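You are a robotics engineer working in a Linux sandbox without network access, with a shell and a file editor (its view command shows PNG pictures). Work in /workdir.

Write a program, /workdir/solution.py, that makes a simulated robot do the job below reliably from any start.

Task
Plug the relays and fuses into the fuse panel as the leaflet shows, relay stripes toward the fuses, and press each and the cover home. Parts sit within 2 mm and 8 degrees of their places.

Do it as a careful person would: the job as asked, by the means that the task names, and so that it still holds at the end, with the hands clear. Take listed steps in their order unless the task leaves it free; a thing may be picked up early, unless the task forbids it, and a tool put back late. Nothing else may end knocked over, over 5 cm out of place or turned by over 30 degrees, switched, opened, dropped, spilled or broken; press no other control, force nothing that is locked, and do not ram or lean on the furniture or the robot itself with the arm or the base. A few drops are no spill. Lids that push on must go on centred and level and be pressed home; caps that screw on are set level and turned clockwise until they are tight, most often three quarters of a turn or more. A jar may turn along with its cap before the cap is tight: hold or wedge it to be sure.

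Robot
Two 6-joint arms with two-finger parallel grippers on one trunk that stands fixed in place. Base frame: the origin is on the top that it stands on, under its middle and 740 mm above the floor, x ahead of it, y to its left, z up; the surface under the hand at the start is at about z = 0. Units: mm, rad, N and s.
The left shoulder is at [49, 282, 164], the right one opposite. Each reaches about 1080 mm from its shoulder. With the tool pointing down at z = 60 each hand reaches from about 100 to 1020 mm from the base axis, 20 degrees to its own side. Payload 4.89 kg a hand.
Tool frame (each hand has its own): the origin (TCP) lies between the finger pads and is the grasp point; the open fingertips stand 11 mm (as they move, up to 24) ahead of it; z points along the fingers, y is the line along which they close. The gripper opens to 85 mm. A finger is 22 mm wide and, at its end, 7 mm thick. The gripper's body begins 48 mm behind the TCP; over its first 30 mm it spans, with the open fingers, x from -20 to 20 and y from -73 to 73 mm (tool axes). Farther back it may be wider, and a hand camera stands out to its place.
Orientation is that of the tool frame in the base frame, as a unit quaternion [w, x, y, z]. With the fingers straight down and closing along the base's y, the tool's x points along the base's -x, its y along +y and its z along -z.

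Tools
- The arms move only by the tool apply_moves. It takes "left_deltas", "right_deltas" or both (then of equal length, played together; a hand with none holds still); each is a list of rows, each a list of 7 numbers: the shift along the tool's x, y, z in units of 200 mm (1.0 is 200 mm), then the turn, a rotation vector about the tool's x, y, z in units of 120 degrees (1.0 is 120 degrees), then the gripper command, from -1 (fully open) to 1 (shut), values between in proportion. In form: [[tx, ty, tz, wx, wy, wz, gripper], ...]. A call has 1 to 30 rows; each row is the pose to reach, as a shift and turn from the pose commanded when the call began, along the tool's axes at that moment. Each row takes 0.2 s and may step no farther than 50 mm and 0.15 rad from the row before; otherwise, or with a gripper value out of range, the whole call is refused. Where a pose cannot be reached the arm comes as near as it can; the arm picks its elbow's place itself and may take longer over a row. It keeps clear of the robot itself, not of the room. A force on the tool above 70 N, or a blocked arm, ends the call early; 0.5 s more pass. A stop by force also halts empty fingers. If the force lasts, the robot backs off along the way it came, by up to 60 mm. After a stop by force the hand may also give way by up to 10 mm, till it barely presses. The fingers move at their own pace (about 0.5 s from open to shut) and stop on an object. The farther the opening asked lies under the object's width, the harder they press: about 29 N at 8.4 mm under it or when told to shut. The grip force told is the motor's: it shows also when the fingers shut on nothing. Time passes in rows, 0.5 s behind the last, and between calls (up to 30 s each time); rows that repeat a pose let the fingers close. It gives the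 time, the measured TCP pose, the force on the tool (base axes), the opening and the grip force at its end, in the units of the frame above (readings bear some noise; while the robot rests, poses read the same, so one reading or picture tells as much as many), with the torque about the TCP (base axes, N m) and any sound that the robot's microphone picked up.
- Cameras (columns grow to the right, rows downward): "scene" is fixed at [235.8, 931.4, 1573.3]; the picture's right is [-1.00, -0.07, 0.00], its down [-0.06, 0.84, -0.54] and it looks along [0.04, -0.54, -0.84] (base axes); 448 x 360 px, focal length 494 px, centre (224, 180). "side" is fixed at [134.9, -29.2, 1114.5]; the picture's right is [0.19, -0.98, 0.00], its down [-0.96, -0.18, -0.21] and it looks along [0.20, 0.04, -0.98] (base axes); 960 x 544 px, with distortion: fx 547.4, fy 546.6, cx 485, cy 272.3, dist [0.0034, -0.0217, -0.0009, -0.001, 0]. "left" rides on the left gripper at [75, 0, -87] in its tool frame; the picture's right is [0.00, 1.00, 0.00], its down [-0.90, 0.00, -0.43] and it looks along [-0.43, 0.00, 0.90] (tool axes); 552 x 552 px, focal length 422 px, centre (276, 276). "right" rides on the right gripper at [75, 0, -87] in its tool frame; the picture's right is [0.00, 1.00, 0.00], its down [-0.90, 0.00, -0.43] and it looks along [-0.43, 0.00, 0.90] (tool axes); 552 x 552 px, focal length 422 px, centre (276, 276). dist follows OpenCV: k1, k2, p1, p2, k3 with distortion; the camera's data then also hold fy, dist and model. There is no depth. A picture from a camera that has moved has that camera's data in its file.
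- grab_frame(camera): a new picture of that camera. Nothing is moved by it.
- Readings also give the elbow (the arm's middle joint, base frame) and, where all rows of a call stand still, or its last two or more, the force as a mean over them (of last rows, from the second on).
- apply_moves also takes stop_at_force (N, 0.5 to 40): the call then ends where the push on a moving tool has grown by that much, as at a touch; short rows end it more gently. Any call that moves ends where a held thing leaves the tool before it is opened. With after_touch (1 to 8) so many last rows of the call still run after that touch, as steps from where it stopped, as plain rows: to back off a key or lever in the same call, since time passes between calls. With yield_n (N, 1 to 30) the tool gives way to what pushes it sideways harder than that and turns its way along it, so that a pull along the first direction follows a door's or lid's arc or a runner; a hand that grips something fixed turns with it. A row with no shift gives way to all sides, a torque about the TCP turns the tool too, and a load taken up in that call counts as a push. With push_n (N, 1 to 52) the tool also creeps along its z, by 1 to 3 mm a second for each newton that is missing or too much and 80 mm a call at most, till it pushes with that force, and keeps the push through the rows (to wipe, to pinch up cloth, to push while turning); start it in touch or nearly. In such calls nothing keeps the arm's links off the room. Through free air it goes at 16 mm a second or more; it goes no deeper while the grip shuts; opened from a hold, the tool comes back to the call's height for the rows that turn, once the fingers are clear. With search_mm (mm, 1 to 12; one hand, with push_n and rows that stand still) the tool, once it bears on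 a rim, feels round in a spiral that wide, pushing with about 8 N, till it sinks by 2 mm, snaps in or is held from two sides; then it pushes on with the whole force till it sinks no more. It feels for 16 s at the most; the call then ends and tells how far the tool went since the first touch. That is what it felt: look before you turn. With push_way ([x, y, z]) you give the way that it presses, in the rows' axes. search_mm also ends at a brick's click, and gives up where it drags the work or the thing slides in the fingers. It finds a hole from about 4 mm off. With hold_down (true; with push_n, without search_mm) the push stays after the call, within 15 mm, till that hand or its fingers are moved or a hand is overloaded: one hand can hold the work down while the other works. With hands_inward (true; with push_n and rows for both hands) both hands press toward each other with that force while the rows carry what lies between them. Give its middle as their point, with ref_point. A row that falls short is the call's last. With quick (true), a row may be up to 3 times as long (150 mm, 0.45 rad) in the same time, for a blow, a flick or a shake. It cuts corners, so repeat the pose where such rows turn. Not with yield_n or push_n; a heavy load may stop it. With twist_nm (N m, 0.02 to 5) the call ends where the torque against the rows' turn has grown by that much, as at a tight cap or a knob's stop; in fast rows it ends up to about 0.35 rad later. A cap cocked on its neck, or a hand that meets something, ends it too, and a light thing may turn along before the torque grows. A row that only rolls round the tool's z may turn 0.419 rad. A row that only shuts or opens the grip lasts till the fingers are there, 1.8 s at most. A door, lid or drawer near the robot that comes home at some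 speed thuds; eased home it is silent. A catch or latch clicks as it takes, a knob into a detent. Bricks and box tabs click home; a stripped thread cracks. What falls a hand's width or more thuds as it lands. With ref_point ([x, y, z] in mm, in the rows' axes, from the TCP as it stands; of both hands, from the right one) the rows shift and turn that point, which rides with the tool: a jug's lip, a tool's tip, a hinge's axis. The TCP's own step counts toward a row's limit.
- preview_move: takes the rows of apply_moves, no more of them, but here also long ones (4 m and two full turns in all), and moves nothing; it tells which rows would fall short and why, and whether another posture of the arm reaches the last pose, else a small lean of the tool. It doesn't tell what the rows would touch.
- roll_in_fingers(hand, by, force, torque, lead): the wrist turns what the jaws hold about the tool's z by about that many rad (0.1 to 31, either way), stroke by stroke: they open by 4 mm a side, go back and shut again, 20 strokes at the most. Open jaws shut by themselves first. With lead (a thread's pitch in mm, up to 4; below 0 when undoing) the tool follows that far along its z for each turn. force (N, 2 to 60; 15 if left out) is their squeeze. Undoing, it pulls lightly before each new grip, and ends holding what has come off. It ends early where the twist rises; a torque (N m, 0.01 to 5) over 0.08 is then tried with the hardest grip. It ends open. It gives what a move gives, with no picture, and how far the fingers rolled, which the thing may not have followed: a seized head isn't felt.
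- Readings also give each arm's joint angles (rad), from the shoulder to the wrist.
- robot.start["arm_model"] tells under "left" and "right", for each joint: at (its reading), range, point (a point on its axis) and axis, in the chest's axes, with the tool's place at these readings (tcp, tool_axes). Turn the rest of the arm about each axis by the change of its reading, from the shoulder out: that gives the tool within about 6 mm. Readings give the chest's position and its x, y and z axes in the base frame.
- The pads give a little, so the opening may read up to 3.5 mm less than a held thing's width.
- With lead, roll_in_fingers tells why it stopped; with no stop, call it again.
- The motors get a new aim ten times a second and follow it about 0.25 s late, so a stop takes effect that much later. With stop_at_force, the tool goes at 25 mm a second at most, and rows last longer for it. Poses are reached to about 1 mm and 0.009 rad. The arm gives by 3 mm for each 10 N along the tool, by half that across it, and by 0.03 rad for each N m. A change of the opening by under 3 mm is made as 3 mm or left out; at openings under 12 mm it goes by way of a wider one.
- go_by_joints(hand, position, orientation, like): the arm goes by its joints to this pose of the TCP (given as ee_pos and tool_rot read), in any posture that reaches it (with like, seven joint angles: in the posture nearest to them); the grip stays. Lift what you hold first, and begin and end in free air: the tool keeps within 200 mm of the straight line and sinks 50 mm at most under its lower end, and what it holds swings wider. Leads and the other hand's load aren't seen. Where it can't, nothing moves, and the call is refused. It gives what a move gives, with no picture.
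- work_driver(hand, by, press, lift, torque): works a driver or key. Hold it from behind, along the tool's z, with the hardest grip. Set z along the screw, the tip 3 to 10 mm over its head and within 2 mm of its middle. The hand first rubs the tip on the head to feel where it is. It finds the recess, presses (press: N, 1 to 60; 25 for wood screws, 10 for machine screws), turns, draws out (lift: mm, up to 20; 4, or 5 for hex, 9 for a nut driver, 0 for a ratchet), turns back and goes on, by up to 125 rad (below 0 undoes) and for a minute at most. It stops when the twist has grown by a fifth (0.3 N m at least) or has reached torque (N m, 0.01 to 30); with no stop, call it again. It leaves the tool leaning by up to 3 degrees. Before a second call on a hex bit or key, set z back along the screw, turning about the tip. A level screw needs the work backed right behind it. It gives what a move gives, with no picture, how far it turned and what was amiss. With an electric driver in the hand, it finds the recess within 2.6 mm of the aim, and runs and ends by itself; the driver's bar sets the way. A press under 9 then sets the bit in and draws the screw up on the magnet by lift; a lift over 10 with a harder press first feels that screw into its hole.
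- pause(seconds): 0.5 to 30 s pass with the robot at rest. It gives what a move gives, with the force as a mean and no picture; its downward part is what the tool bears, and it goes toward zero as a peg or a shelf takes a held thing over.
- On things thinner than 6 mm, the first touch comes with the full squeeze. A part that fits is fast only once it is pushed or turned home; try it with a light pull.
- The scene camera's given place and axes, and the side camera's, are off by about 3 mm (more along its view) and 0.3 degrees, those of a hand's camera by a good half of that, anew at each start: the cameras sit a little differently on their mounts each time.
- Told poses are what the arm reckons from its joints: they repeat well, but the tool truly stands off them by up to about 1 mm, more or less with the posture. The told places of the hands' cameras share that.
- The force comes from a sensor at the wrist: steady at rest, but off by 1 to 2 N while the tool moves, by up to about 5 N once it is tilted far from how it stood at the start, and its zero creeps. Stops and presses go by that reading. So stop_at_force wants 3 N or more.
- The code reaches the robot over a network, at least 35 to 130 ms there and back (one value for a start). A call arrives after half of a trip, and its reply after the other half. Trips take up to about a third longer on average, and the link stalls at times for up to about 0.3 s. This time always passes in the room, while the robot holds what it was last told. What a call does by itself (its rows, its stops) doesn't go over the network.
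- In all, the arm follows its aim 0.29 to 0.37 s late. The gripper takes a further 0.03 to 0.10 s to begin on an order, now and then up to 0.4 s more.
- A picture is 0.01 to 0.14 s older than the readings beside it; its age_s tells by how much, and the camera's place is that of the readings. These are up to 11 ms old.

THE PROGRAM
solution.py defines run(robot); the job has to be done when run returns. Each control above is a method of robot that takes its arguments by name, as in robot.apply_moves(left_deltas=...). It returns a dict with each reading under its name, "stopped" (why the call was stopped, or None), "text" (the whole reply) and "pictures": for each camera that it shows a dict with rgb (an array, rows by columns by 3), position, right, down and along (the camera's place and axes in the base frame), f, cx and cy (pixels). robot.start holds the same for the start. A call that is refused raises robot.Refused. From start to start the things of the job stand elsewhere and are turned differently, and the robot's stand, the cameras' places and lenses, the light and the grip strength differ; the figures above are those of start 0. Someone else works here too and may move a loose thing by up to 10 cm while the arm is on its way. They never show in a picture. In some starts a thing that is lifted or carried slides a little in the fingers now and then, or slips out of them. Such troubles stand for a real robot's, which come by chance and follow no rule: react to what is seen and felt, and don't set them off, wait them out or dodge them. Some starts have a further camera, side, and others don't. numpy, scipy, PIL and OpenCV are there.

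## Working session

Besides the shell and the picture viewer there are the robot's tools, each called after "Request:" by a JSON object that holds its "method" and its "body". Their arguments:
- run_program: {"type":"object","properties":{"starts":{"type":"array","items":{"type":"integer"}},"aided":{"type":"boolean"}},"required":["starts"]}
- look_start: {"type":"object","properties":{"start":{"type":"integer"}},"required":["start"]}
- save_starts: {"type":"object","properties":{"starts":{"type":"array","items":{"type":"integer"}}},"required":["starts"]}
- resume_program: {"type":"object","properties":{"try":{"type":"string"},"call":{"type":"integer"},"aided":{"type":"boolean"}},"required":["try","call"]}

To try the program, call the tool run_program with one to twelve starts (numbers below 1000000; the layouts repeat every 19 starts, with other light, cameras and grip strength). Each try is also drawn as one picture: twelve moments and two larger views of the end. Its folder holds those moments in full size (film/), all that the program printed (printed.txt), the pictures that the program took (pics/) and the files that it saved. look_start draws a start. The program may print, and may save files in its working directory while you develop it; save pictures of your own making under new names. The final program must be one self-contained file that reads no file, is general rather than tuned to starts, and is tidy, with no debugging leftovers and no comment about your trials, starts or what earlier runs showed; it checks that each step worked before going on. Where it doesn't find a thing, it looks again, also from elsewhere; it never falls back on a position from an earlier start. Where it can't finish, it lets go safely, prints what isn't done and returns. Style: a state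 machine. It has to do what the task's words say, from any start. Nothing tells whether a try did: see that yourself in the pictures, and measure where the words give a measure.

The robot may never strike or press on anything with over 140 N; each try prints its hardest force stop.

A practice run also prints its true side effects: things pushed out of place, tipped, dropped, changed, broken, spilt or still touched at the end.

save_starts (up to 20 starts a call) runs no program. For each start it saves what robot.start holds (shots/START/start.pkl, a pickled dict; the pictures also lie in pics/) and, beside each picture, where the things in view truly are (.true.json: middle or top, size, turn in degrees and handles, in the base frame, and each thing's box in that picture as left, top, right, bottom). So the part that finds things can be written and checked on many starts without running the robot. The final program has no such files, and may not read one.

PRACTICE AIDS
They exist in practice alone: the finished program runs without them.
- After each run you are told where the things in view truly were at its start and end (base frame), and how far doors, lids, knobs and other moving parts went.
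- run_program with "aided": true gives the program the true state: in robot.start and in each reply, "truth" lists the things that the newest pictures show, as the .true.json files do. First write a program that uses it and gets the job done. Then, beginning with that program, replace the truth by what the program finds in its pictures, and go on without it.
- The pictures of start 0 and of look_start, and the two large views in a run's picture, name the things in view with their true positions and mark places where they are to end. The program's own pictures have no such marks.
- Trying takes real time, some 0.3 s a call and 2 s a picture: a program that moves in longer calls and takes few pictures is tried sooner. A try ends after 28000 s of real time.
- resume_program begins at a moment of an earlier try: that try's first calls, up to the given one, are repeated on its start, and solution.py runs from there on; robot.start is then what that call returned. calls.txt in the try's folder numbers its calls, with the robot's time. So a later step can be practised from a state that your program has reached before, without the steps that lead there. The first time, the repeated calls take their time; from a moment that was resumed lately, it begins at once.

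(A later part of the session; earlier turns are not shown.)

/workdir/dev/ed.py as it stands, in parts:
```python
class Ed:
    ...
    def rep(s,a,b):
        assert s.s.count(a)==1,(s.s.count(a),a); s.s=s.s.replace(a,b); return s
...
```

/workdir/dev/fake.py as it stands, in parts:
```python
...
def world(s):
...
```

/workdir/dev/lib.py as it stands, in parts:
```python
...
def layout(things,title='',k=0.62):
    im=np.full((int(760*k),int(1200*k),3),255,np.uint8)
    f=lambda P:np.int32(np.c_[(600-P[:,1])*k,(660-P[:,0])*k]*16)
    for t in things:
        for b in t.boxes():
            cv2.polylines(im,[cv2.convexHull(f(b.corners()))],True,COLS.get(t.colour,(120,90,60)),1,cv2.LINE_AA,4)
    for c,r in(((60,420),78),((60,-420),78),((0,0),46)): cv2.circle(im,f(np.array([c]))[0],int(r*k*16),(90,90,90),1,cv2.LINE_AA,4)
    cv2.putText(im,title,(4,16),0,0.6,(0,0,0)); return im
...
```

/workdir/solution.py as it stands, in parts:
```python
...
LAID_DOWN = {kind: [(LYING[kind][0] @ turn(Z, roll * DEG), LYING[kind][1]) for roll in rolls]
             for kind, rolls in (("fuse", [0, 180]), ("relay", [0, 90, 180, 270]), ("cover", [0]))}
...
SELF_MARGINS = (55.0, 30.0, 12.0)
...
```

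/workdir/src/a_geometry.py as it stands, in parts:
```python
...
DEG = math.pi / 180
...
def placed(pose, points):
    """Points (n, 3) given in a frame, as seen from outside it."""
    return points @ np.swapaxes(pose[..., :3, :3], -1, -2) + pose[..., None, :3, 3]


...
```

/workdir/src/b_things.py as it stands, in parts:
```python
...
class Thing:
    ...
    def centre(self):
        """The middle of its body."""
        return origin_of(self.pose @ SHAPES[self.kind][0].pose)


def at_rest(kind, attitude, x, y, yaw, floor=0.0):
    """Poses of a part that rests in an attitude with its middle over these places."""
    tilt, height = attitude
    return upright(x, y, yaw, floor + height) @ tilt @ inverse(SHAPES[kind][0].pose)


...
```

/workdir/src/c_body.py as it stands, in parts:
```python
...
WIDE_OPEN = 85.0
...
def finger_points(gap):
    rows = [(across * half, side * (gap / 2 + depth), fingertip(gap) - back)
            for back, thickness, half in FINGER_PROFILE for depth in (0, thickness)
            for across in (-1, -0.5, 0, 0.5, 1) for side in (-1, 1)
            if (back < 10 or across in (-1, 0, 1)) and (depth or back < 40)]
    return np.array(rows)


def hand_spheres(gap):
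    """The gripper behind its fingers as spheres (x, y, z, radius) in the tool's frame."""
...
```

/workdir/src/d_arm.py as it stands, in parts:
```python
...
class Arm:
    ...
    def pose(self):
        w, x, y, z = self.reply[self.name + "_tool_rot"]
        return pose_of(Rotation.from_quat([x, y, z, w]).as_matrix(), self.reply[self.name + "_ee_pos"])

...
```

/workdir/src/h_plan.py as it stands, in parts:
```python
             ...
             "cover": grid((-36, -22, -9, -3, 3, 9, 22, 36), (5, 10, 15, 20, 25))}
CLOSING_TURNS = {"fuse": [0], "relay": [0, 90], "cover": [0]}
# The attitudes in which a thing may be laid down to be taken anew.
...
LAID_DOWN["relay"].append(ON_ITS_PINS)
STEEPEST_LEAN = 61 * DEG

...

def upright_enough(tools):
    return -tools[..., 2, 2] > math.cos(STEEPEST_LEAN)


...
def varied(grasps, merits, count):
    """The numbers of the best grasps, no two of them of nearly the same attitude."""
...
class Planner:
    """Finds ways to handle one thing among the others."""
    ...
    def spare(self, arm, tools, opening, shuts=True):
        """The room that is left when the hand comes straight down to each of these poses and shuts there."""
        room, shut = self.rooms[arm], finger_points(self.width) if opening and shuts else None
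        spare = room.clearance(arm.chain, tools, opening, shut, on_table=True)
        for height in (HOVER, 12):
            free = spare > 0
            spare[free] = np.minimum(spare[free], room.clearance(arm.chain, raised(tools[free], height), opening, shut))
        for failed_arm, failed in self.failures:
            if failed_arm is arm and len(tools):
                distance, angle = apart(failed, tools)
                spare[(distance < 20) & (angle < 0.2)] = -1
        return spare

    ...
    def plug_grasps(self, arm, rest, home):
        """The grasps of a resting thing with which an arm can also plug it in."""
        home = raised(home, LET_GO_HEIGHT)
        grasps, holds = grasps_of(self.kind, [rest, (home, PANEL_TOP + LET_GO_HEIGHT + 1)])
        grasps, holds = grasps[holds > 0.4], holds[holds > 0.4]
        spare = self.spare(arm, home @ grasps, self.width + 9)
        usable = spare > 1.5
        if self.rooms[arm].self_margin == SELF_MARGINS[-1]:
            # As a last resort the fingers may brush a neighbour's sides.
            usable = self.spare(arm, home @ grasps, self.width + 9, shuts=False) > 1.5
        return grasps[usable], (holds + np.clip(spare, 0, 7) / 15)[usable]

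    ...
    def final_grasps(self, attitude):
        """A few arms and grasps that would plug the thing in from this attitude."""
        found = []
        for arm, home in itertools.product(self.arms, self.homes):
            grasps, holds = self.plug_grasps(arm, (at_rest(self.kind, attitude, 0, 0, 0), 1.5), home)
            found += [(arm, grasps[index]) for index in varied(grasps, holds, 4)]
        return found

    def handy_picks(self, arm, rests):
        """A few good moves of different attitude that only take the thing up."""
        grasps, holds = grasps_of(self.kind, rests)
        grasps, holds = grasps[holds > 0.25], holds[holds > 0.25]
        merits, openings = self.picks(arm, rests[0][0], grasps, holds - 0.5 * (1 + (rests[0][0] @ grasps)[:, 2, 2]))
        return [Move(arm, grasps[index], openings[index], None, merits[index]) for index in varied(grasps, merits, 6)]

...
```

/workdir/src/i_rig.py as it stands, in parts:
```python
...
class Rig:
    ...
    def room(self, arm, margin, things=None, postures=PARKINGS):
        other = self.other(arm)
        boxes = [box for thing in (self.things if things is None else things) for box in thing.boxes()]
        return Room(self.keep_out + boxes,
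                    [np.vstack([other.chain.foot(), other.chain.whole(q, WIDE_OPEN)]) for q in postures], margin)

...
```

```bash
cd /workdir; cat src/j_job.py
```

```text
# --------------------------------------------------------------------------------------
# The job
# --------------------------------------------------------------------------------------

LEAST_EVIDENCE = {"fuse": 0.6, "relay": 0.5, "cover": 0.5}
# Where the pins are tried, relative to the socket, when they don't go in at first.
PECKS = np.array(sorted(grid((0, -1.3, 1.3, -2.6, 2.6), (0, -1.4, 1.4, -2.8, 2.8, -4.2, 4.2), [0]),
                        key=lambda peck: length(peck * (1.2, 1, 1))))[:23]
MOST_SURVEYS, MOST_TRIES = 12, 16


class State(enum.Enum):
    START = enum.auto()
    FIND_PANEL = enum.auto()
    MEASURE_PANEL = enum.auto()
    SURVEY = enum.auto()
    LOCATE = enum.auto()
    PLAN = enum.auto()
    APPROACH = enum.auto()
    DRAG = enum.auto()
    PICK = enum.auto()
    CARRY = enum.auto()
    SET_DOWN = enum.auto()
    PLUG_IN = enum.auto()
    PRESS = enum.auto()
    CHECK_PARTS = enum.auto()
    FINISH = enum.auto()
    DONE = enum.auto()


class Job:
    """The state machine: each state is the method of its name, which returns the next state."""

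    def __init__(self, robot):
        self.rig = Rig(robot)
        self.steps = STEPS + [("cover", "", 0)]
        self.fixed, self.panels, self.seated = [], {}, {}
        self.offsets = {arm: np.zeros(3) for arm in self.rig.arms}
        self.pictures, self.phantoms, self.failures = [], [], []
        self.part = self.move = self.doubted = self.gripped = None
        self.surveys = self.tries = 0

    def run(self):
        state = State.START
        while state is not State.DONE:
            state = getattr(self, state.name.lower())()

    # What is known

    @property
    def others(self):
        return [thing for thing in self.rig.things if thing is not self.part]

    def home(self, arm):
        """Where the step's part belongs, as this arm reckons its own poses."""
        kind, _, socket = self.steps[0]
        return self.panels[arm] @ home_on_panel(kind, socket)

    def holding(self):
        return -5 < self.move.arm.gap - GRIP_WIDTH[self.part.kind] < 2.5

    def take_stock(self, pictures):
        """Finds the blocks and all that is still loose."""
        things = list(self.fixed)
        blocks = ["relay block", "fuse block"]
        for picture in pictures:
            picture.hide(things)
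        view = TopView(pictures)
        things += choose([found for kind in blocks for found in find_large(kind, view, things)], blocks, 0.45)
        for picture in pictures:
            picture.hide(things)
        view = TopView(pictures)
        candidates = [(score - 0.1 * sum(name == thing.name and length(thing.centre - place) < 15
                                         for name, place in self.phantoms), thing)
                      for kind, colour in sorted({step[:2] for step in self.steps})
                      for score, thing in find_loose(kind, colour, view, things)]
        self.rig.things = things + choose(candidates, [f"{colour} {kind}".strip() for kind, colour, _ in self.steps], 0.3)
        self.part = None

    # States

    def start(self):
        """Lifts both hands well above the table and draws them back."""
        for arm in self.rig.arms:
            arm.line(raised(arm.aim, max(390 - arm.aim[2, 3], 10)))
        for arm in self.rig.arms:
            self.rig.park(arm)
        self.rig.keep_out.append(UNKNOWN_WALL)
        return State.FIND_PANEL

    def find_panel(self):
        self.surveys += 1
        if self.surveys > MOST_SURVEYS:
            return State.FINISH
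        pictures = self.rig.scan([])
        leaflet = find_leaflet(pictures)
        for picture in pictures:
            picture.hide([leaflet])
        panels = choose(find_large("panel", TopView(pictures), [leaflet]), ["panel"], 0.5)
        if not panels:
            return State.FIND_PANEL
        self.fixed = [panels[0], leaflet]
        self.rig.keep_out = [WALL.moved(leaflet.pose)] + [box.moved(panels[0].pose) for box in NEXT_TABLES]
        self.take_stock(pictures)
        return State.MEASURE_PANEL

    def measure_panel(self):
        """Each hand sights the slots from several sides, which also tells how its camera sits."""
        panel = self.fixed[0]
        for arm in list(self.rig.arms):
            pictures = []
            for y, lean in ((0, (-0.2, 0)), (-60, (0, 0.45)), (0, (0.45, 0)), (60, (0, -0.45))):
                target = placed(panel.pose, y * Y[None])[0]
                picture = self.rig.look(target, unit(np.r_[lean, 1]), 230, [], pictures, [arm])
                pictures += [picture] if picture else []
            measured = measure_panel(pictures, panel.pose)
            if measured is None:
                return State.FIND_PANEL
            self.panels[arm], arm.camera_error = measured
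        panel.pose = between(*self.panels.values(), 0.5)
        return State.LOCATE

    def survey(self):
        self.surveys += 1
        if self.surveys > MOST_SURVEYS:
            return State.FINISH
        self.take_stock(self.rig.scan(self.fixed))
        return State.LOCATE

    def locate(self):
        """Looks closely at a part for the present step, and at what lies around it."""
        self.tries += 1
        if self.tries > MOST_TRIES:
            return State.FINISH
        kind, colour, _ = self.steps[0]
        if self.part is None:
            loose = [thing for thing in self.rig.things
                     if (thing.kind, thing.colour) == (kind, colour) and thing not in self.fixed]
            if not loose:
                return State.SURVEY
            self.part = loose[0]
        part, others = self.part, self.others
        found, evidence, self.pictures = part, 0.0, []
        for number in range(4):
            side = {"relay": found.pose[:3, 2], "fuse": 0.6 * found.pose[:3, 2], "cover": -X}[kind]
            picture = self.rig.look(found.centre, unit(1.1 * Z + side * (number > 0)), 260 if kind == "cover" else 180,
                                    others, self.pictures)
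            if picture is None:
                break
            self.pictures.append(picture)
            found, evidence = examine(found if evidence > LEAST_EVIDENCE[kind] else part, self.pictures, others)
            if evidence < LEAST_EVIDENCE[kind] - 0.2 or number and found.facing_known:
                break
        if evidence < LEAST_EVIDENCE[kind] or intrudes(found, self.fixed) or not true_to_colour(found, self.pictures):
            return self.search_nearby()
        part.pose, part.facing_known = found.pose, found.facing_known
        self.refit_neighbours()
        return State.PLAN

    def search_nearby(self):
        """Looks for the missing part in the newest pictures; failing that, all over the table."""
        part, others = self.part, self.others
        self.phantoms.append((part.name, part.centre))
        candidates = find_loose(part.kind, part.colour, TopView(self.pictures), others) if self.pictures else []
        found = choose([(score, thing) for score, thing in candidates if length(thing.centre - part.centre) > 8],
                       [part.name], LEAST_EVIDENCE[part.kind])
        if not found:
            return State.SURVEY
        part.pose = found[0].pose
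        return State.LOCATE

    def refit_neighbours(self):
        for thing in self.others:
            if thing not in self.fixed and min(box.distance(self.part.centre) for box in thing.boxes()) < 70:
                for picture in self.pictures:
                    picture.hide([other for other in self.rig.things if other is not thing])
                pose, evidence = refit(thing, self.pictures)
                if evidence > 0.55:
                    thing.pose = pose

    def plan(self):
        """Chooses between taking the part straight home, laying it down elsewhere first, and dragging it free."""
        home = self.home(self.rig.arms[0])
        homes = [home, home @ turn(Z, math.pi)][:2 if self.part.kind == "fuse" else 1]
        wide, fair, tight = SELF_MARGINS
        ways = [(Planner.direct, wide), (Planner.fetch, wide), (Planner.direct, fair), (Planner.fetch, fair),
                (Planner.drag, wide), (Planner.drag, fair),
                (Planner.direct, tight), (Planner.fetch, tight), (Planner.drag, tight)]
        for way, margin in ways:
            rooms = {arm: self.rig.room(arm, margin, self.others) for arm in self.rig.arms}
            self.move = way(Planner(self.part, self.others, homes, rooms, self.failures))
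            if self.move:
                if self.move.plugs_in:
                    self.move.goal = self.home(self.move.arm) @ inverse(home) @ self.move.goal
                return State.APPROACH
        self.failures = []
        return State.SURVEY

    def give_up_pose(self, tool):
        self.failures.append((self.move.arm, tool))
        self.tries += 1

    def approach(self):
        """Brings the hand over the part and checks that it is still there."""
        arm, part = self.move.arm, self.part
        if self.tries > MOST_TRIES:
            return State.FINISH
        tool, slid = part.pose @ self.move.grasp, self.move.goal @ self.move.grasp
        then = [tool, raised(tool, HOVER)] if self.move.opening else [tool, slid, raised(slid, HOVER)]
        if not self.rig.go(arm, raised(tool, HOVER), then=then):
            self.give_up_pose(tool)
            return State.PLAN
        picture = self.rig.picture(arm, self.others)
        if picture.shows(part.boxes()[0].corners()[None], 45).mean() > 0.4:
            pose, evidence = refit(part, [picture])
            if evidence > LEAST_EVIDENCE[part.kind] - 0.12 and apart(pose, part.pose)[0] < 5:
                part.pose = between(part.pose, pose, 0.5)
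            elif self.doubted is None or length(self.doubted - part.centre) > 4:
                self.doubted = part.centre
                return State.LOCATE
        arm.grip(self.move.opening)
        return State.PICK if self.move.opening else State.DRAG

    def drag(self):
        """Presses lightly on the part's top with shut fingers and slides it."""
        arm, tool = self.move.arm, self.part.pose @ self.move.grasp
        slide = origin_of(self.move.goal) - origin_of(self.part.pose)
        arm.line(raised(tool, 10), stop_at_force=5)
        touched = not arm.line(raised(tool, -6), step=1.5, stop_at_force=3.5)
        if touched and apart(tool, arm.pose)[0] < 8:
            start = arm.pose
            arm.line(shift(slide) @ start, step=4, push_n=5, push_way=(-start[2, :3]).tolist())
            self.part.pose = shift(0.9 * (origin_of(arm.pose) - origin_of(start)) * (1, 1, 0)) @ self.part.pose
        else:
            self.give_up_pose(tool)
        arm.line(raised(arm.pose, HOVER + 5))
        return State.LOCATE

    def pick(self):
        move, arm = self.move, self.move.arm
        tool = self.part.pose @ move.grasp
        arm.line(raised(tool, HOVER - 5))
        arm.line(tool, step=5, rest=2, stop_at_force=6)
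        if apart(tool, arm.pose)[0] < 3.5:
            if arm.reply["stopped"]:
                arm.line(raised(arm.pose, 2))
            # The jaws centre and square the part; what is off within their plane stays.
            off = inverse(tool) @ arm.pose
            move.grasp = nudged(move.grasp, np.r_[origin_of(off), turn_vector(off)] * (1, 0, 1, 0, 1, 0))
            arm.grip(0.0)
            if self.holding():
                self.gripped = self.rig.picture(arm, [])
                arm.line(raised(arm.aim, HOVER), step=14)
                self.rig.things = self.others
                return State.CARRY
            arm.grip(move.opening)
        self.give_up_pose(tool)
        arm.line(raised(arm.pose, HOVER + 5))
        return State.LOCATE

    def carry(self):
        move, arm = self.move, self.move.arm
        load = placed(inverse(move.grasp), outline_points(self.part.kind))
        tool = move.goal @ move.grasp
        arrived = self.holding() and self.rig.go(arm, raised(tool, HOVER), load, [tool])
        if not self.holding():
            return self.dropped()
        if not arrived:
            return self.take_back()
        self.check_grasp()
        return State.PLUG_IN if move.plugs_in else State.SET_DOWN

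    def check_grasp(self):
        """Looks whether the part has slid in the fingers."""
        self.rig.picture(self.move.arm, [])

    def dropped(self):
        """Notes that the part has left the fingers and lies somewhere below them."""
        arm = self.move.arm
        self.part.pose = at_rest(self.part.kind, LYING[self.part.kind], *origin_of(arm.pose)[:2], 0.0)
        self.rig.things = self.others + [self.part]
        arm.line(raised(arm.pose, HOVER))
        return State.SURVEY

    def take_back(self):
        """Turns the move into one that lays the part down where it was taken."""
        move = self.move
        if move.goal is self.part.pose:
            return State.FINISH
        self.give_up_pose(move.goal @ move.grasp)
        move.goal, move.plugs_in = self.part.pose, False
        return State.CARRY

    def let_go(self, pose):
        arm = self.move.arm
        arm.grip(GRIP_WIDTH[self.part.kind] + 9)
        self.part.pose = pose
        self.rig.things = self.others + [self.part]
        arm.line(raised(arm.pose, HOVER), step=14)

    def set_down(self):
        move, arm = self.move, self.move.arm
        tool = move.goal @ move.grasp
        if arm.line(raised(tool, 8), step=8, stop_at_force=6):
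            arm.line(raised(tool, -4), step=1.5, stop_at_force=4)
        if not self.holding():
            return self.dropped()
        if arm.pose[2, 3] - tool[2, 3] > 7 and move.goal is not self.part.pose:
            arm.line(raised(tool, HOVER + 10))
            return self.take_back()
        self.let_go(move.goal)
        return State.LOCATE

    def plug_in(self):
        """Lowers the pins into the socket, feeling around for it if they stand on the panel."""
        move, arm = self.move, self.move.arm
        rims = [9.0 if self.part.kind == "cover" else PIN_LENGTH]

        def place():
            return origin_of(arm.pose @ inverse(move.grasp)) - origin_of(move.goal)

        for peck in PECKS + self.offsets[arm]:
            rim = np.percentile(rims, 75)
            if place()[2] < rim + 4:
                arm.line(raised(arm.pose, rim + 5 - place()[2]))
            arm.line(shift(peck + (rim + 3) * Z) @ move.goal @ move.grasp, step=8, rest=2, stop_at_force=6)
            for least, force in ((-5, 8), (1.5, 8), (3, 13)):
                if least < rim - place()[2] < 7:
                    arm.line(raised(arm.aim, rim - 11.5 - place()[2]), step=1.5, stop_at_force=force)
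            if not self.holding():
                return self.dropped()
            if rim - place()[2] > 4.3:
                self.offsets[arm] += 0.4 * (np.clip(place(), -2, 2) * (1, 1, 0) - self.offsets[arm])
                self.let_go(raised(move.goal, np.clip(place()[2], 0, 6)))
                return State.PRESS
            rims.append(place()[2])
        arm.line(raised(arm.pose, HOVER))
        return self.take_back()

    def go_over(self, arm, kind, home):
        """Brings the hand over a thing at home. Returns the pose in which shut fingers touch its top, or None."""
        top = shift(self.offsets[arm]) @ raised(home, SHAPES[kind][0].corners()[:, 2].max() + fingertip(0))
        tools = top @ turn(Z, np.arange(4) * 90 * DEG) @ FINGERS_DOWN
        tools = tools[np.argsort(np.abs(arm.chain.solve(tools)[0] - arm.joints).max(axis=-1))]
        return next((tool for tool in tools if self.rig.go(arm, raised(tool, HOVER - 10))), None)

    def push_home(self, arm, tool):
        """Presses down with shut fingers; tells whether they end at the height of the pose."""
        arm.opening = 0.0
        arm.line(raised(tool, 14), rest=3 if arm.gap > 5 else 1)
        for force in (28, 40):
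            arm.line(raised(tool, -16), step=2, stop_at_force=force)
            height = arm.pose[2, 3] - tool[2, 3]
            if not 1.3 < height < 8:
                break
            arm.line(raised(arm.pose, 4))
        arm.line(raised(tool, HOVER - 10))
        return -3 < height <= 1.3

    def press(self):
        """Looks whether the part stands in its socket, presses it home and checks its height."""
        arm, part, home = self.move.arm, self.part, self.move.goal
        for along in (0, -85, 85) if part.kind == "cover" else [0]:
            tool = self.go_over(arm, part.kind, home @ shift(along * Y))
            if tool is None:
                return State.LOCATE
            if part.kind != "cover":
                pose, evidence = refit(part, [self.rig.picture(arm, self.others)])
                if evidence < 0.36 or apart(pose, part.pose)[0] > 6:
                    return State.LOCATE
            if not self.push_home(arm, tool):
                return State.LOCATE
        part.pose = home
        self.fixed.append(part)
        self.seated[self.steps.pop(0)] = part
        self.part, self.failures, self.tries = None, [], 0
        return {0: State.FINISH, 1: State.CHECK_PARTS}.get(len(self.steps), State.LOCATE)

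    def check_parts(self):
        """Before the cover goes on, feels whether every part still sits home; takes up again what doesn't."""
        arm, loose = self.move.arm, []
        for step, part in list(self.seated.items()):
            tool = self.go_over(arm, part.kind, self.panels[arm] @ home_on_panel(step[0], step[2]))
            if tool is not None and not self.push_home(arm, tool):
                loose.append(step)
                self.fixed.remove(self.seated.pop(step))
        self.steps = loose + self.steps
        return State.SURVEY if loose else State.LOCATE

    def finish(self):
        """Lays down what is still held, clears the hands away and tells what isn't done."""
        if self.part and self.move and self.holding() and not self.move.arm.opening:
            arm = self.move.arm
            arm.line(raised(arm.pose, -arm.pose[2, 3]), step=5, stop_at_force=5)
            self.let_go(arm.pose @ inverse(self.move.grasp))
        for arm in self.rig.arms:
            self.rig.park(arm)
        missing = [f"{colour} {kind}".strip() for kind, colour, _ in self.steps]
        print("Not done: " + ", ".join(missing) if missing else "All parts and the cover are pressed home.")
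        return State.DONE


def run(robot):
    Job(robot).run()
```

```bash
cd /workdir; cat dev/evalplan.py dev/fake.py dev/trace.py dev/lib.py dev/show.sh build.sh; ls dev runs
```

```text
exec(open('/workdir/dev/fake.py').read())
for s in eval(sys.argv[1]):
    job=world(s); t0=time.time(); out=[]
    while job.steps:
        k,c,_=job.steps[0]; loose=[t for t in job.rig.things if (t.kind,t.colour)==(k,c) and t not in job.fixed]
        job.part=loose[0]; where=job.part.centre[:2].round(); seq,ok=simulate(job)
        out.append('+'.join(seq)+('' if ok else f'[FAIL {job.part.name} {where}]'))
        job.part.pose=job.home(job.rig.arms[0]); job.fixed.append(job.part); job.steps=job.steps[1:]; job.failures=[]
    print(s,'%.0fs'%(time.time()-t0),*out,flush=True)
exec(open('/workdir/dev/lib.py').read())
class FakeRobot:
    def __init__(s,start): s.start=start
def world(s):
    D=dataset(s); old=pickle.load(open(f'/workdir/work/things{s}.pkl','rb'))
    panel=[t for t in old if t.kind=='panel'][0]
    things=[thing_of(t) for t in D['truth']]+[panel]
    things=[t for t in things if abs(t.centre[1])<600]
    for k in ('relay block','fuse block','leaflet'):
        if not any(t.kind==k for t in things): things+=[t for t in old if t.kind==k]
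    for t in things: t.facing_known=True
    job=Job(FakeRobot(D['start'])); lf=[t for t in things if t.kind=='leaflet'][0]
    job.rig.things=things; job.fixed=[panel,lf]; job.panels={a:panel.pose for a in job.rig.arms}
    job.rig.keep_out=[WALL.moved(lf.pose)]+[b.moved(panel.pose) for b in NEXT_TABLES]
    return job
def simulate(job,most=6,routes=True):
    out=[]
    for n in range(most):
        t0=time.time(); WAY.clear(); st=job.plan(); m=job.move; dt=time.time()-t0
        if st is not State.APPROACH: return out+['NONE'],False
        tool=job.part.pose@m.grasp; tag=('i' if m.plugs_in else 'F' if m.opening else 'D')+m.arm.name[0]+'%.0f'%(np.arccos(min(1,-tool[2,2]))/DEG)+('' if WAY['m']==55 else '/%d'%WAY['m'])
        if m.opening and not m.plugs_in and m.goal[2,2]>0.9: tag+='up'
        if routes:
            arm=m.arm; arm.opening=85; ok=False
            for margin,q in itertools.product(SELF_MARGINS,PARKINGS):
                arm.aim=arm.chain.tool(PARKINGS[0])
                if job.rig.route(arm,raised(tool,HOVER),q,margin) is not None: ok=True; break
            if not ok: out.append(tag+'!go'); job.failures.append((arm,tool)); continue
            if m.opening:
                arm.aim=raised(tool,HOVER); arm.opening=0; arm.reply=dict(arm.reply); arm.reply[arm.name+'_finger_gap']=28
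                al=job.rig.things; job.rig.things=job.others; load=placed(inverse(m.grasp),outline_points(job.part.kind)); path=None
                for margin,q in itertools.product(SELF_MARGINS,PARKINGS):
                    path=job.rig.route(arm,raised(m.goal@m.grasp,HOVER),q,margin,load)
                    if path is not None: break
                job.rig.things=al; arm.reply[arm.name+'_finger_gap']=85
                if path is None: out.append(tag+'!carry'); job.failures.append((arm,m.goal@m.grasp)); continue
                if path[:,2,3].max()>150: tag+='^%d'%path[:,2,3].max()
        out.append(tag+('(%.0fs)'%dt if dt>15 else ''))
        if m.plugs_in: job.part.pose=m.goal; return out,True
        job.part.pose=m.goal if m.opening else between(job.part.pose,m.goal,0.9)
    return out,False
WAY={}
_room=Rig.room
def _r(s,arm,margin,*a,**k):
    if a: WAY['m']=margin
    return _room(s,arm,margin,*a,**k)
Rig.room=_r


# ---- development tracing
import pickle, time, traceback
np.set_printoptions(precision=1,suppress=True,linewidth=200)
LOG=[]; SHOTS=[]; T0=time.time(); CUR={'state':'','calls':0,'truth':None}
def log(*a): LOG.append(' '.join(str(x) for x in a))
class Spy:
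    def __init__(s,r): s.r=r; s.start=r.start; s.Refused=r.Refused
    def apply_moves(s,**k):
        try: r=s.r.apply_moves(**k)
        except s.Refused as e: log('    REFUSED',e); raise
        CUR['calls']+=1; CUR['time']=r['time']; h='left' if 'left_deltas' in k else 'right'
        j=CUR['job']; dep=''
        if CUR['state']=='PLUG_IN':
            a=j.move.arm; old=a.reply; a.reply=r; dep='off %s'%(origin_of(a.pose@inverse(j.move.grasp))-origin_of(j.move.goal)); a.reply=old
        heard=[l for l in r['text'].splitlines() if l.startswith('heard') or 'short' in l]
        if r['stopped'] or heard or (CUR['state']=='PLUG_IN' and k.get('stop_at_force',0)>7) or 'push_n' in k:
            log('      #%d'%CUR['calls'],h[0],np.array(r[h+'_ee_pos']),'F',np.array(r[h+'_force']),'gap',r[h+'_finger_gap'],k.get('stop_at_force',k.get('push_n','')),('stop' if 'changed by' in str(r['stopped']) else str(r['stopped'])[:150]) if r['stopped'] else '',dep,*[x[:150] for x in heard])
        return r
    def grab_frame(s,camera):
        r=s.r.grab_frame(camera=camera); CUR['calls']+=1; CUR['truth']=r.get('truth'); return r
    def preview_move(s,**k):
        try: r=s.r.preview_move(**k)
        except s.Refused as e: log('    preview refused',e); raise
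        if 'fall short' in r['text']: log('    preview',r['text'][:170])
        return r
    def __getattr__(s,n): return getattr(s.r,n)
def wrap(cls,name,after):
    f=getattr(cls,name) if cls else globals()[name]
    def g(*a,**k):
        r=f(*a,**k); after(r,*a,**k); return r
    setattr(cls,name,g) if cls else globals().__setitem__(name,g)
def _shot(r,rig,arm):
    p=dict(r[0]); p['jpg']=cv2.imencode('.png',p.pop('rgb'))[1]; j=CUR['job']
    SHOTS.append(dict(state=CUR['state'],call=CUR['calls'],pic=p,gap=r[1],spheres=r[2],cam=arm.name,err=arm.camera_error,pose=arm.pose,truth=CUR['truth'],colour=rig.table_colours.get(arm.name),
        things=[(t.kind,t.pose,t.colour) for t in j.others],part=j.part and (j.part.kind,j.part.pose,j.part.colour),grasp=j.move and j.move.grasp,goal=j.move and j.move.goal))
wrap(Rig,'shoot',_shot)
wrap(Rig,'go',lambda r,rig,arm,goal,*a,**k: r or log('    go FAILED',arm.name,origin_of(goal),'at',origin_of(arm.pose)))
wrap(None,'examine',lambda r,t,p,o: log('    examine pic',len(SHOTS)-1,r[0].centre,'z',(10*r[0].pose[:3,2]).round(),'ev %.2f'%r[1],r[0].facing_known))
wrap(None,'refit',lambda r,t,p: t is CUR['job'].part and log('    refit pic',len(SHOTS)-1,origin_of(r[0])-origin_of(t.pose),'%.1fdeg'%(apart(r[0],t.pose)[1]/DEG),'ev %.2f'%r[1]))
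wrap(Job,'push_home',lambda r,j,a,t: r or log('    push_home FAILED'))
wrap(None,'true_to_colour',lambda r,t,p: r or log('    wrong colour'))
wrap(Job,'take_stock',lambda r,j,p: log('    stock',len(j.rig.things),[(t.name,*map(int,t.centre[:2])) for t in j.rig.things if t not in j.fixed] if j.surveys>1 else ''))
SNAPS={}; RESUME=None
import io,base64,zlib
class _P(pickle.Pickler):
    def persistent_id(s,o):
        if isinstance(o,Spy): return 'spy'
        if isinstance(o,Picture): return 'none'
        if isinstance(o,type) and o.__name__ in globals() and globals()[o.__name__] is o and o.__module__==Job.__module__: return 'cls:'+o.__name__
        if isinstance(o,dict) and 'pictures' in o and 'text' in o: return 'reply'
def snap(job):
    b=io.BytesIO(); _P(b).dump(job); return b.getvalue()
def unsnap(data,spy,reply):
    u=pickle.Unpickler(io.BytesIO(data)); u.persistent_load=lambda k:{'spy':spy,'none':None,'reply':reply}[k] if k[:4]!='cls:' else globals()[k[4:]]
    job=u.load(); job.pictures=[]; return job
def run(robot):
    if RESUME:
        name,CUR['calls'],data=pickle.loads(zlib.decompress(base64.b64decode(RESUME))); job=unsnap(data,Spy(robot),robot.start); state=State[name]
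    else: job=Job(Spy(robot)); state=State.START
    CUR['job']=job; seq=''
    try:
        while state is not State.DONE:
            CUR['state']=state.name
            if state is not State.START: SNAPS[CUR['calls'],state.name]=zlib.compress(snap(job))
            if state is State.APPROACH:
                m=job.move; log('    move',m.arm.name,'plug' if m.plugs_in else 'fetch' if m.opening else 'drag','lean %.0f'%(np.arccos(min(1,-(job.part.pose@m.grasp)[2,2]))/DEG),'open',m.opening,'merit %.2f'%m.merit,'to',origin_of(m.goal))
            log(state.name,len(STEPS)+1-len(job.steps),job.steps[0][:2] if job.steps and state is State.LOCATE else '','#%d t%.0f r%.0f'%(CUR['calls'],CUR.get('time',0),time.time()-T0))
            seq+={'SURVEY':'S','LOCATE':'l','DRAG':'D','SET_DOWN':'F','PLUG_IN':'i','PRESS':'p ','FIND_PANEL':'S ','CHECK_PARTS':'C '}.get(state.name,'')
            if len(STEPS)+1-len(job.steps)>=STOP_AFTER: break
            state=getattr(job,state.name.lower())()
    except Exception:
        log(traceback.format_exc()); print(traceback.format_exc()[-600:])
    print(seq,'t%.0f r%.0f'%(CUR.get('time',0),time.time()-T0))
    open('log.txt','w').write('\n'.join(LOG)+'\n'); pickle.dump(SHOTS,open('shots.pkl','wb')); pickle.dump(SNAPS,open('snaps.pkl','wb'))
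STOP_AFTER=99
import glob,sys,pickle,json,time
for _f in sorted(glob.glob('/workdir/src/[a-z]_*.py')): exec(compile(open(_f).read(),_f,'exec'))
sys.path.insert(0,'/workdir/dev')
from truth import truth
from mont import mont
np.set_printoptions(precision=2,suppress=True,linewidth=200)
def start_of(s): return pickle.load(open(f'/workdir/shots/{s}/start.pkl','rb'))
exec(open('/workdir/dev/truthworld.py').read())
def dataset(s):
    f=sorted(glob.glob(f'/workdir/runs/*_start{s}/data.pkl'))[-1]
    D=pickle.load(open(f,'rb'))
    for l in D['log']: l['pic']['rgb']=cv2.imdecode(l['pic'].pop('png'),1)
    D['truth']=[t for t in D['truth'] if t['name'].split()[-1] in('fuse','relay','cover','block','leaflet')]
    return D
def scatter(sets,xr,yr,size=560):
    im=np.full((size,size,3),255,np.uint8)
    f=lambda x,y:(int((x-xr[0])/(xr[1]-xr[0])*size),int((yr[1]-y)/(yr[1]-yr[0])*size))
    st=0.1 if xr[1]-xr[0]<1.3 else 0.5
    for v in np.arange(-5,5,st):
        cv2.line(im,f(v,yr[0]),f(v,yr[1]),(225,)*3); cv2.line(im,f(xr[0],v),f(xr[1],v),(225,)*3)
        cv2.putText(im,'%.1f'%v,(f(v,0)[0],size-4),0,0.4,(0,0,0)); cv2.putText(im,'%.1f'%v,(2,f(0,v)[1]),0,0.4,(0,0,0))
    for c,P in sets:
        for x,y in P: cv2.circle(im,f(x,y),1,c,-1)
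    return im
def load(s):
    D=dataset(s); ch={h:Chain(h,D['start']) for h in('left','right')}
    col={h:table_colour([l['pic'] for l in D['log'] if l['cam']==h and l['tag']=='survey']) for h in ch}
    def pic(i):
        l=D['log'][i]; h=l['cam']; o='left' if h=='right' else 'right'
        sp=np.vstack([ch[h].foot(),ch[o].foot(),ch[o].whole(l['q'][o],l['gap'][o]),*ch[h].spheres(l['q'][h],85)[:2]])
        return Picture(l['pic'],col[h],np.zeros(6),l['gap'][h],sp)
    D['pic']=pic; return D
def draw(im,p,boxes,c=(0,255,0),k=1,off=(0,0)):
    for b in boxes:
        uv,d=p.project(b.corners()); uv=((uv-off)*k-0.5)*16
        for i,j in itertools.combinations(range(8),2):
            if np.abs(CORNERS[i]-CORNERS[j]).sum()==2 and min(d[i],d[j])>5: cv2.line(im,np.int32(uv[i]),np.int32(uv[j]),c,1,cv2.LINE_AA,4)
    return im
COLS=dict(black=(0,0,0),blue=(40,80,220),white=(150,150,170),yellow=(200,190,0),green=(0,170,0),orange=(255,130,0),red=(220,0,0))
def layout(things,title='',k=0.62):
    im=np.full((int(760*k),int(1200*k),3),255,np.uint8)
    f=lambda P:np.int32(np.c_[(600-P[:,1])*k,(660-P[:,0])*k]*16)
    for t in things:
        for b in t.boxes():
            cv2.polylines(im,[cv2.convexHull(f(b.corners()))],True,COLS.get(t.colour,(120,90,60)),1,cv2.LINE_AA,4)
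    for c,r in(((60,420),78),((60,-420),78),((0,0),46)): cv2.circle(im,f(np.array([c]))[0],int(r*k*16),(90,90,90),1,cv2.LINE_AA,4)
    cv2.putText(im,title,(4,16),0,0.6,(0,0,0)); return im
def shots(run):
    S=pickle.load(open(f'/workdir/runs/{run}/shots.pkl','rb'))
    cols={s['cam']:s['colour'] for s in S if s['colour'] is not None}
    def pic(i,hide=True):
        s=S[i]; p=dict(s['pic']); p['rgb']=cv2.imdecode(p['jpg'],1)
        P=Picture(p,cols[s['cam']],s['err'],s['gap'],s['spheres'])
        if hide: P.hide([Thing(*t) for t in s['things']])
        return P
    return S,pic
#!/bin/bash
# show.sh run step [max lines]
awk -v s="$2" '/^[A-Z_]+ [0-9]+ /{on=($2==s)} on' runs/$1/log.txt | grep -v -E "^(PLAN|APPROACH|PICK|CARRY) " | cut -c1-${W:-170} | sed 's/  */ /g' | sed -n "${3:-1,60}p"
#!/bin/bash
# usage: build.sh [extra dev files]  -> solution.py
cd /workdir
cat src/[a-z]_*.py "$@" > solution.py
python3 -c "import ast;ast.parse(open('/workdir/solution.py').read())"
dev:
base0.py
collect.py
e1.py
e2.py
e3.py
e4.py
e5.py
e6.py
e7.py
ed.py
evalclose.py
evaldrop.py
evalhand.py
evalplan.py
evalsurvey.py
exp0.py
fake.py
geo.py
kin0.py
lib.py
mont.py
pics.py
prev.py
reexam.py
resume.py
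resurvey.py
show.sh
trace.py
truth.py
truthworld.py

runs:
002_start13
003_start0
005_start0
006_start0
007_start0
008_start0
009_start0
010_start5
011_start0
011_start1
011_start10
011_start12
011_start13
011_start18
011_start2
011_start3
011_start4
011_start6
011_start8
011_start9
012_start7
013_start0
014_start0
015_start0
015_start1
015_start3
015_start8
016_start3
016_start4
016_start5
016_start8
```

```bash
cd /workdir; cat dev/ed.py; cat > /tmp/e.py <<'EOF'
exec(open('/workdir/dev/ed.py').read())
with Ed('src/h_plan.py') as e:
    e.rep("room, shut = self.rooms[arm], finger_points(self.width) if opening and shuts else None",
          "room, shut = self.rooms[arm], finger_points(self.width - 6) if opening and shuts else None")
    e.rep("""        usable = spare > 1.5
        if self.rooms""","""        usable = spare > SOCKET_ROOM[self.kind]
        if self.rooms""")
    e.rep("""CLOSING_TURNS =""","""SOCKET_ROOM = {"fuse": 0.3, "relay": 1.5, "cover": 1.5}
CLOSING_TURNS =""")
    e.rep("STEEPEST_LEAN = 61 * DEG","STEEPEST_LEAN = 66 * DEG")
EOF
python3 /tmp/e.py; export OMP_NUM_THREADS=1; (python3 dev/evalplan.py "(0,1,2,3,4,5)" > work/ep1.txt 2>&1 &  python3 dev/evalplan.py "(6,8,9,10,12,13,18)" > work/ep2.txt 2>&1; wait); cat work/ep1.txt work/ep2.txt
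```

```text
class Ed:
    def __init__(s,p): s.p='/workdir/'+p; s.s=open(s.p).read()
    def rep(s,a,b):
        assert s.s.count(a)==1,(s.s.count(a),a); s.s=s.s.replace(a,b); return s
    def cut(s,a,b,new):
        i=s.s.index(a); j=s.s.index(b,i) if b else len(s.s); s.s=s.s[:i]+new+s.s[j:]; return s
    def __enter__(s): return s
    def __exit__(s,t,*a):
        if t is None: open(s.p,'w').write(s.s)
0 51s ir25 ir25 Fl0+il50 Dl0(20s)+ir25 ir25 ir38 il43 ir63 ir63 Fl2+ir43 ir23 Fl2+ir48 Dl18+Fl2+il48 il0
1 52s Dr52+ir30 Dl36+il45 Dl0(16s)+Fl0+il50 il45 ir50 il23 Fl2+il43 il23 il43 ir43 Fr32+ir23 il63 ir48 il5
2 27s ir25 il40 il50 ir30 ir40 ir43 il38 ir63 il23 Fr2+il48 Dl0+Fl2+ir63 ir63 Dl52/30+Fr37/30+il43 il0
3 51s Fr0+ir25 ir25 ir25 Fl35+il60 Fl0+ir50 il23 Fl3+il48 il23 Dl52+Fl17+il38 Fl2+il48 Fl2+il48 Fr2+ir48 ir48 il0
4 170s ir55 Fl10+il50 ir25 Dl18/12+Dl18/12(18s)+Dl18/12(19s)+Dl18/12(21s)+Dl18/12(22s)+Dl18/12(24s)[FAIL blue relay [176. 312.]] Fr25up(17s)+il5 Fl2+il43 ir48 Fl17/30+il53 Dl52/30+Fr32/30+il43 Fl12+il48 Fr3+ir63 ir43 ir63 il0
5 113s Fl25+il45 Fr25up+il0 Fl20+il50 Fr40/30up+il0 Fl25up+il0 Fr12+il43 Fl2+il48 ir28 Fl2+il43 Fr2+ir63 Fr2+ir48 Dl36+Fl42/30+il63 Fr2+ir63 il5
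6 95s il40 Fl25up(21s)+il0(16s) Dl0+il50 Fl25up+il0 il65 il43 Fl2+il43 il48 ir43 Fl23/30+ir48 Fl2+ir63 ir63^241 il43 Fl40up+il0
8 88s il55/30 Fr25/30+Fl0+il50 il40 Fl25up(16s)+il0 il50/30!go+Fr45/30!go+Fl45/30+il60 ir33 Fr2+il48 Fr2+il48 ir43 Fl2+ir63 Dl0+il48 Fl13+il48 Fr22+ir63 il0
9 19s ir25 il40 ir50 il40 il50 Fl2+il43 ir33 il23 ir43 ir43 ir23 Fl2+ir48 ir43 ir20^205
10 41s ir25 Fl15+ir25 Fl10+il50 Fl30+ir25 Fl20+il50 ir43 il43 il23 ir43 Dl0+Fl19+il43 ir38 Fl2+ir48 Fl3+il48 il0
12 84s Fl0+ir30 Fl0+il40 ir55 Fl25up(16s)+il0(17s) Fr60+il50 Fl2+il43 il48 il48 Fr2+il43 Fl2+il43 Fl52/30+ir63 Fl2+il48 Dl18/30+Fl32/30+il48 ir5
13 25s ir40 il45 il50 ir25 il0 ir43 ir23 il38 Fl3+il43 il38 ir23 il43 Fl2+il48 il0
18 24s ir25 il58 ir25 ir25 Dl0+ir50 Fr27+ir43 ir23 il48 Fl2+il43 ir43 ir23 Fr7+ir48 ir43 il0
```

```bash
cd /workdir; grep -E "^(LOCATE|    move)" runs/016_start4/log.txt | head -40 | cut -c1-150; cat > /tmp/t.py <<'EOF'
exec(open('/workdir/dev/fake.py').read())
job=world(4)
cv2.imwrite('/workdir/work/m.png',layout(job.rig.things,'4')[...,::-1])
for t in job.rig.things: print(t.name,t.centre.round(),t.pose[:3,2].round(1))
EOF
OMP_NUM_THREADS=1 python3 /tmp/t.py
```

```text
LOCATE 0 ('relay', 'black') #55 t154 r90
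    move right plug lean 50 open 37.0 merit 0.87 to [303.9  36.5  53.6]
LOCATE 1 ('relay', 'black') #92 t242 r124
LOCATE 1 ('relay', 'black') #136 t366 r194
    move left fetch lean 0 open 44.0 merit 0.54 to [390.  253.8  14. ]
LOCATE 1 ('relay', 'black') #155 t417 r217
    move left plug lean 50 open 44.0 merit 1.36 to [304.4 -59.   53.6]
LOCATE 2 ('relay', 'blue') #182 t469 r245
    move right plug lean 30 open 44.0 merit 1.07 to [303.9 -11.5  53.6]
LOCATE 3 ('relay', 'blue') #210 t530 r276
    move left fetch lean 35 open 37.0 merit 0.50 to [390.  253.8  14. ]
LOCATE 3 ('relay', 'blue') #239 t613 r322
    move right fetch lean 0 open 44.0 merit 1.38 to [ 396.9 -222.    14. ]
LOCATE 3 ('relay', 'blue') #261 t669 r352
    move right plug lean 60 open 44.0 merit 1.39 to [ 303.8 -155.5   53.6]
LOCATE 4 ('relay', 'white') #288 t724 r381
    move right fetch lean 0 open 44.0 merit 1.38 to [126.9 198.   14. ]
LOCATE 4 ('relay', 'white') #308 t779 r418
    move right fetch lean 15 open 44.0 merit 1.25 to [126.9 198.   14. ]
LOCATE 4 ('relay', 'white') #326 t817 r447
    move right fetch lean 15 open 44.0 merit 1.25 to [  96.9 -168.    14. ]
LOCATE 4 ('relay', 'white') #345 t859 r470
    move left plug lean 60 open 44.0 merit 1.39 to [ 304.4 -107.    53.6]
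LOCATE 5 ('fuse', 'yellow') #374 t923 r498
    move right fetch lean 2 open 45.1 merit 1.28 to [ 420.  -169.     4.6]
LOCATE 5 ('fuse', 'yellow') #395 t969 r521
    move left plug lean 48 open 45.1 merit 1.24 to [240.5   8.5  48. ]
LOCATE 6 ('fuse', 'yellow') #423 t1031 r549
    move right plug lean 58 open 45.1 merit 1.34 to [ 239.8 -127.    48. ]
LOCATE 7 ('fuse', 'green') #452 t1094 r578
    move left drag lean 52 open 0.0 merit 0.00 to [ 168.3 -448.7    4.6]
LOCATE 7 ('fuse', 'green') #466 t1148 r601
    move left drag lean 52 open 0.0 merit 0.00 to [ 168.3 -448.4    4.6]
LOCATE 7 ('fuse', 'green') #488 t1222 r630
black relay [190. 358.  14.] [ 1.  -0.1  0. ]
blue relay [171.  -3.  14.] [ 1.  -0.1  0. ]
black relay [358. 244.  14.] [-0.6  0.8  0. ]
white relay [211. 104.  14.] [-0.3  1.   0. ]
blue relay [176. 312.  14.] [-0.1  1.   0. ]
green fuse [ 181. -281.    4.] [ 0.7 -0.7  0. ]
yellow fuse [ 531. -323.    4.] [0.6 0.8 0. ]
red fuse [ 332. -500.    4.] [0.8 0.5 0. ]
green fuse [ 181. -459.    4.] [-0.4 -0.9  0. ]
orange fuse [366. -96.   4.] [-0.4  0.9  0. ]
blue fuse [ 436. -272.    4.] [-0.3 -1.   0. ]
yellow fuse [ 457. -418.    4.] [-0.2 -1.   0. ]
orange fuse [ 368. -283.    4.] [-0.8  0.5  0. ]
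cover [400.  62.  14.] [0. 0. 1.]
leaflet [635. -51.  95.] [0. 0. 1.]
relay block [270. 225.  10.] [0. 0. 1.]
fuse block [ 270. -335.   10.] [0. 0. 1.]
panel [266. -60.  13.] [0. 0. 1.]
```

View /workdir/work/m.png

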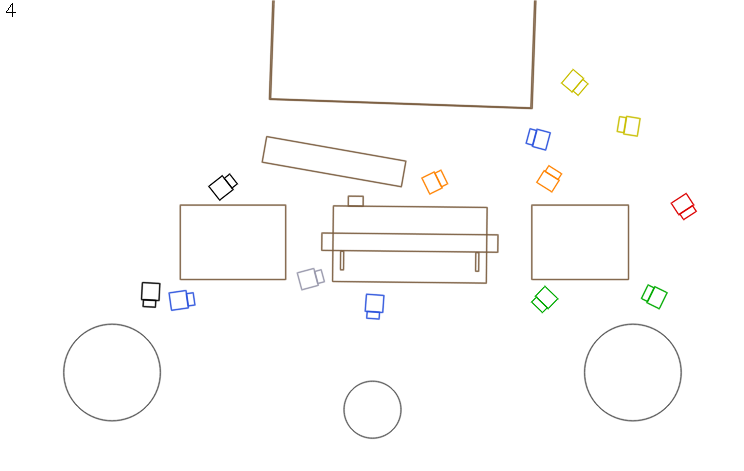

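```bash
cd /workdir; cat > /tmp/t.py <<'EOF'
exec(open('/workdir/dev/fake.py').read())
job=world(4)
for n in range(3):
    k,c,_=job.steps[0]; loose=[t for t in job.rig.things if (t.kind,t.colour)==(k,c) and t not in job.fixed]
    job.part=loose[0]; job.part.pose=job.home(job.rig.arms[0]); job.fixed.append(job.part); job.steps=job.steps[1:]
job.part=[t for t in job.rig.things if t.name=='blue relay' and t not in job.fixed][0]
home=job.home(job.rig.arms[0])
for margin in SELF_MARGINS:
    rooms={arm:job.rig.room(arm,margin,job.others) for arm in job.rig.arms}
    P=Planner(job.part,job.others,[home],rooms,[])
    for arm in P.arms:
        print(margin,arm.name,'any',[(round(m.merit,2),round(np.arccos(-(job.part.pose@m.grasp)[2,2])/DEG)) for m in P.handy_picks(arm,[P.rest])])
        for att in LAID_DOWN['relay']:
            rests=[P.rest,(at_rest('relay',att,0,0,0),1.5)]
            print('   ',len(P.handy_picks(arm,rests)),end='')
        print()
    print([len(P.final_grasps(att)) for att in LAID_DOWN['relay']])
EOF
OMP_NUM_THREADS=1 python3 /tmp/t.py; grep -A12 "^LOCATE 3" runs/016_start4/log.txt | head -20 | cut -c1-150
```

```text
55.0 left any [(np.float64(0.56), 30), (np.float64(0.18), 45)]
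    0    0    2    0    0
55.0 right any []
    0    0    0    0    0
[6, 8, 4, 6, 8]
30.0 left any [(np.float64(0.85), 30), (np.float64(0.85), 30), (np.float64(0.7), 45), (np.float64(0.45), 60), (np.float64(0.33), 45)]
    0    0    5    0    0
30.0 right any [(np.float64(0.67), 40)]
    0    0    1    0    0
[8, 8, 4, 6, 8]
12.0 left any [(np.float64(0.85), 30), (np.float64(0.85), 30), (np.float64(0.7), 45), (np.float64(0.45), 60), (np.float64(0.33), 45)]
    0    0    5    0    0
12.0 right any [(np.float64(0.87), 25), (np.float64(0.87), 25), (np.float64(0.75), 40), (np.float64(0.73), 40)]
    0    0    4    0    0
[8, 8, 4, 7, 8]
LOCATE 3 ('relay', 'blue') #210 t530 r276
    examine pic 63 [177.1 313.4  14. ] z [-1. 10.  0.] ev 0.81 False
    examine pic 64 [176.7 313.3  14. ] z [-1. 10.  0.] ev 0.76 False
    examine pic 65 [176.7 313.3  14. ] z [-1. 10.  0.] ev 0.72 False
    examine pic 66 [176.4 313.2  14. ] z [-1. 10.  0.] ev 0.70 False
PLAN 3  #222 t568 r296
    move left fetch lean 35 open 37.0 merit 0.50 to [390.  253.8  14. ]
APPROACH 3  #222 t568 r299
    refit pic 67 [0.2 0.3 0. ] 0.7deg ev 0.78
PICK 3  #226 t584 r304
CARRY 3  #231 t590 r308
SET_DOWN 3  #235 t606 r318
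      #237 l [390.2 234.   33.4] F [-2.3 -0.4  1.8] gap 28.1 4 stop 
LOCATE 3 ('relay', 'blue') #239 t613 r322
    examine pic 70 [390.4 240.2  14. ] z [ 0. 10.  0.] ev 0.83 False
    examine pic 71 [390.3 240.2  14. ] z [ 0. 10.  0.] ev 0.79 True
PLAN 3  #246 t636 r332
    move right fetch lean 0 open 44.0 merit 1.38 to [ 396.9 -222.    14. ]
APPROACH 3  #246 t636 r336
    refit pic 72 [-0.5 -0.5  0. ] 0.3deg ev 0.76
```

```bash
cd /workdir; cat > /tmp/e.py <<'EOF'
exec(open('/workdir/dev/ed.py').read())
with Ed('src/h_plan.py') as e:
    e.rep("""def upright_enough(tools):
    return -tools[..., 2, 2] > math.cos(STEEPEST_LEAN)
""","""def hand_height(tools):
    spheres = hand_spheres(WIDE_OPEN)
    return (placed(tools, spheres[:, :3])[..., 2] - spheres[:, 3]).min(axis=-1)


def upright_enough(tools):
    return -tools[..., 2, 2] > math.cos(STEEPEST_LEAN)
""")
    e.rep("""        found = []
        for arm, home in itertools.product(self.arms, self.homes):
            grasps, holds = self.plug_grasps(arm, (at_rest(self.kind, attitude, 0, 0, 0), 1.5), home)
            found += [(arm, grasps[index]) for index in varied(grasps, holds, 4)]
""","""        found, pose = [], at_rest(self.kind, attitude, 0, 0, 0)
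        for arm, home in itertools.product(self.arms, self.homes):
            grasps, holds = self.plug_grasps(arm, (pose, 1.5), home)
            found += [(arm, grasps[index]) for index in varied(grasps, holds * (hand_height(pose @ grasps) > 12), 4)]
""")
EOF
python3 /tmp/e.py; export OMP_NUM_THREADS=1; (python3 dev/evalplan.py "(0,1,2,3,4,5)" > work/ep1.txt 2>&1 &  python3 dev/evalplan.py "(6,8,9,10,12,13,18)" > work/ep2.txt 2>&1; wait); cat work/ep1.txt work/ep2.txt
```

```text
0 42s ir25 ir25 Fl0+il50 Dl0(17s)+ir25 ir25 ir38 il43 ir63 ir63 Fl2+ir28 ir23 Fl2+ir48 Dl18+Fl2+il48 il0
1 41s Dr52+ir30 Dl36+il45 Dl0+Fl0+il45 il45 ir50 il23 Fl2+il43 il23 il43 ir43 Fr32+ir23 il63 ir48 il5
2 25s ir25 il40 il50 ir30 ir40 ir43 il38 ir63 il23 Fr2+il43 Dl0+Fl2+il43 ir63 Dl52/30+Fr37/30+Fl2+il43 il0
3 43s Fr0+ir25 ir25 ir25 Fr35+il60 Fl0+ir30 il23 Fl3+il48 il23 Dl52+Fl17+il38 Fl2+il48 Fl2+ir48 Fr2+ir48 ir48 il0
4 35s ir55 Fl10+il50 ir25 Fl30+ir60 Fl0+il60 Fl2+il43 ir48 Fl17/30+il53 Dl52/30+Fr32/30+il28 Fl12+il48 Fr3+ir63 ir43 ir63 il0
5 93s Fl25+il45 Fr5+il60 Fl20+il50 Fr40/30up+il0 Fl25up+il0 Fr12+il43 Fl2+il48 ir28 Fl2+il38 Fr2+ir63 Fr2+ir48 Dl36+Fl42/30+il63 Fr2+ir63 il5
6 53s il40 Fl0+il60 Dl0+il50 Fl25up+il0 il65 il43 Fl2+il43 il48 ir43 Fl23/30+Fl28+il43 Fl2+ir63 ir63^241 il43 Fl40up+il0
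8 56s il55/30 Fr25/30+Fl0+il45 il40 Fl0+il65 il50/30!go+Fr45/30!go+Fl45/30+il60 ir33 Fr2+il48 Fr2+il48 ir43 Fl2+ir63 Dl0+il48 Fl13+ir48 Fr22+ir63 il0
9 14s ir25 il40 ir50 il40 il50 Fl2+il43 ir33 il23 ir43 ir43 ir23 Fl2+ir48 ir43 ir20^205
10 37s ir25 Fl15+ir25 Fl10+ir25 Fl30+ir25 Fl20+ir25 ir43 il43 il23 ir43 Dl0+Fl19+il43 ir38 Fl2+ir48 Fl3+il48 il0
12 53s Fl0+ir30 Fl0+il40 ir55 Fl0+il60 Fl55+il45 Fl2+il43 il48 il48 Fr2+il43 Fl2+il43 Fl52/30+ir63 Fl2+il48 Dl18/30+Fl32/30+il48 ir5
13 25s ir40 il45 il50 ir25 il0 ir43 ir23 il38 Fl3+il43 il38 ir23 il43 Fl2+il48 il0
18 21s ir25 il58 ir25 ir25 Dl0+ir50 Fr27+ir43 ir23 il48 Fl2+il28 ir43 ir23 Fr7+ir48 ir43 il0
```

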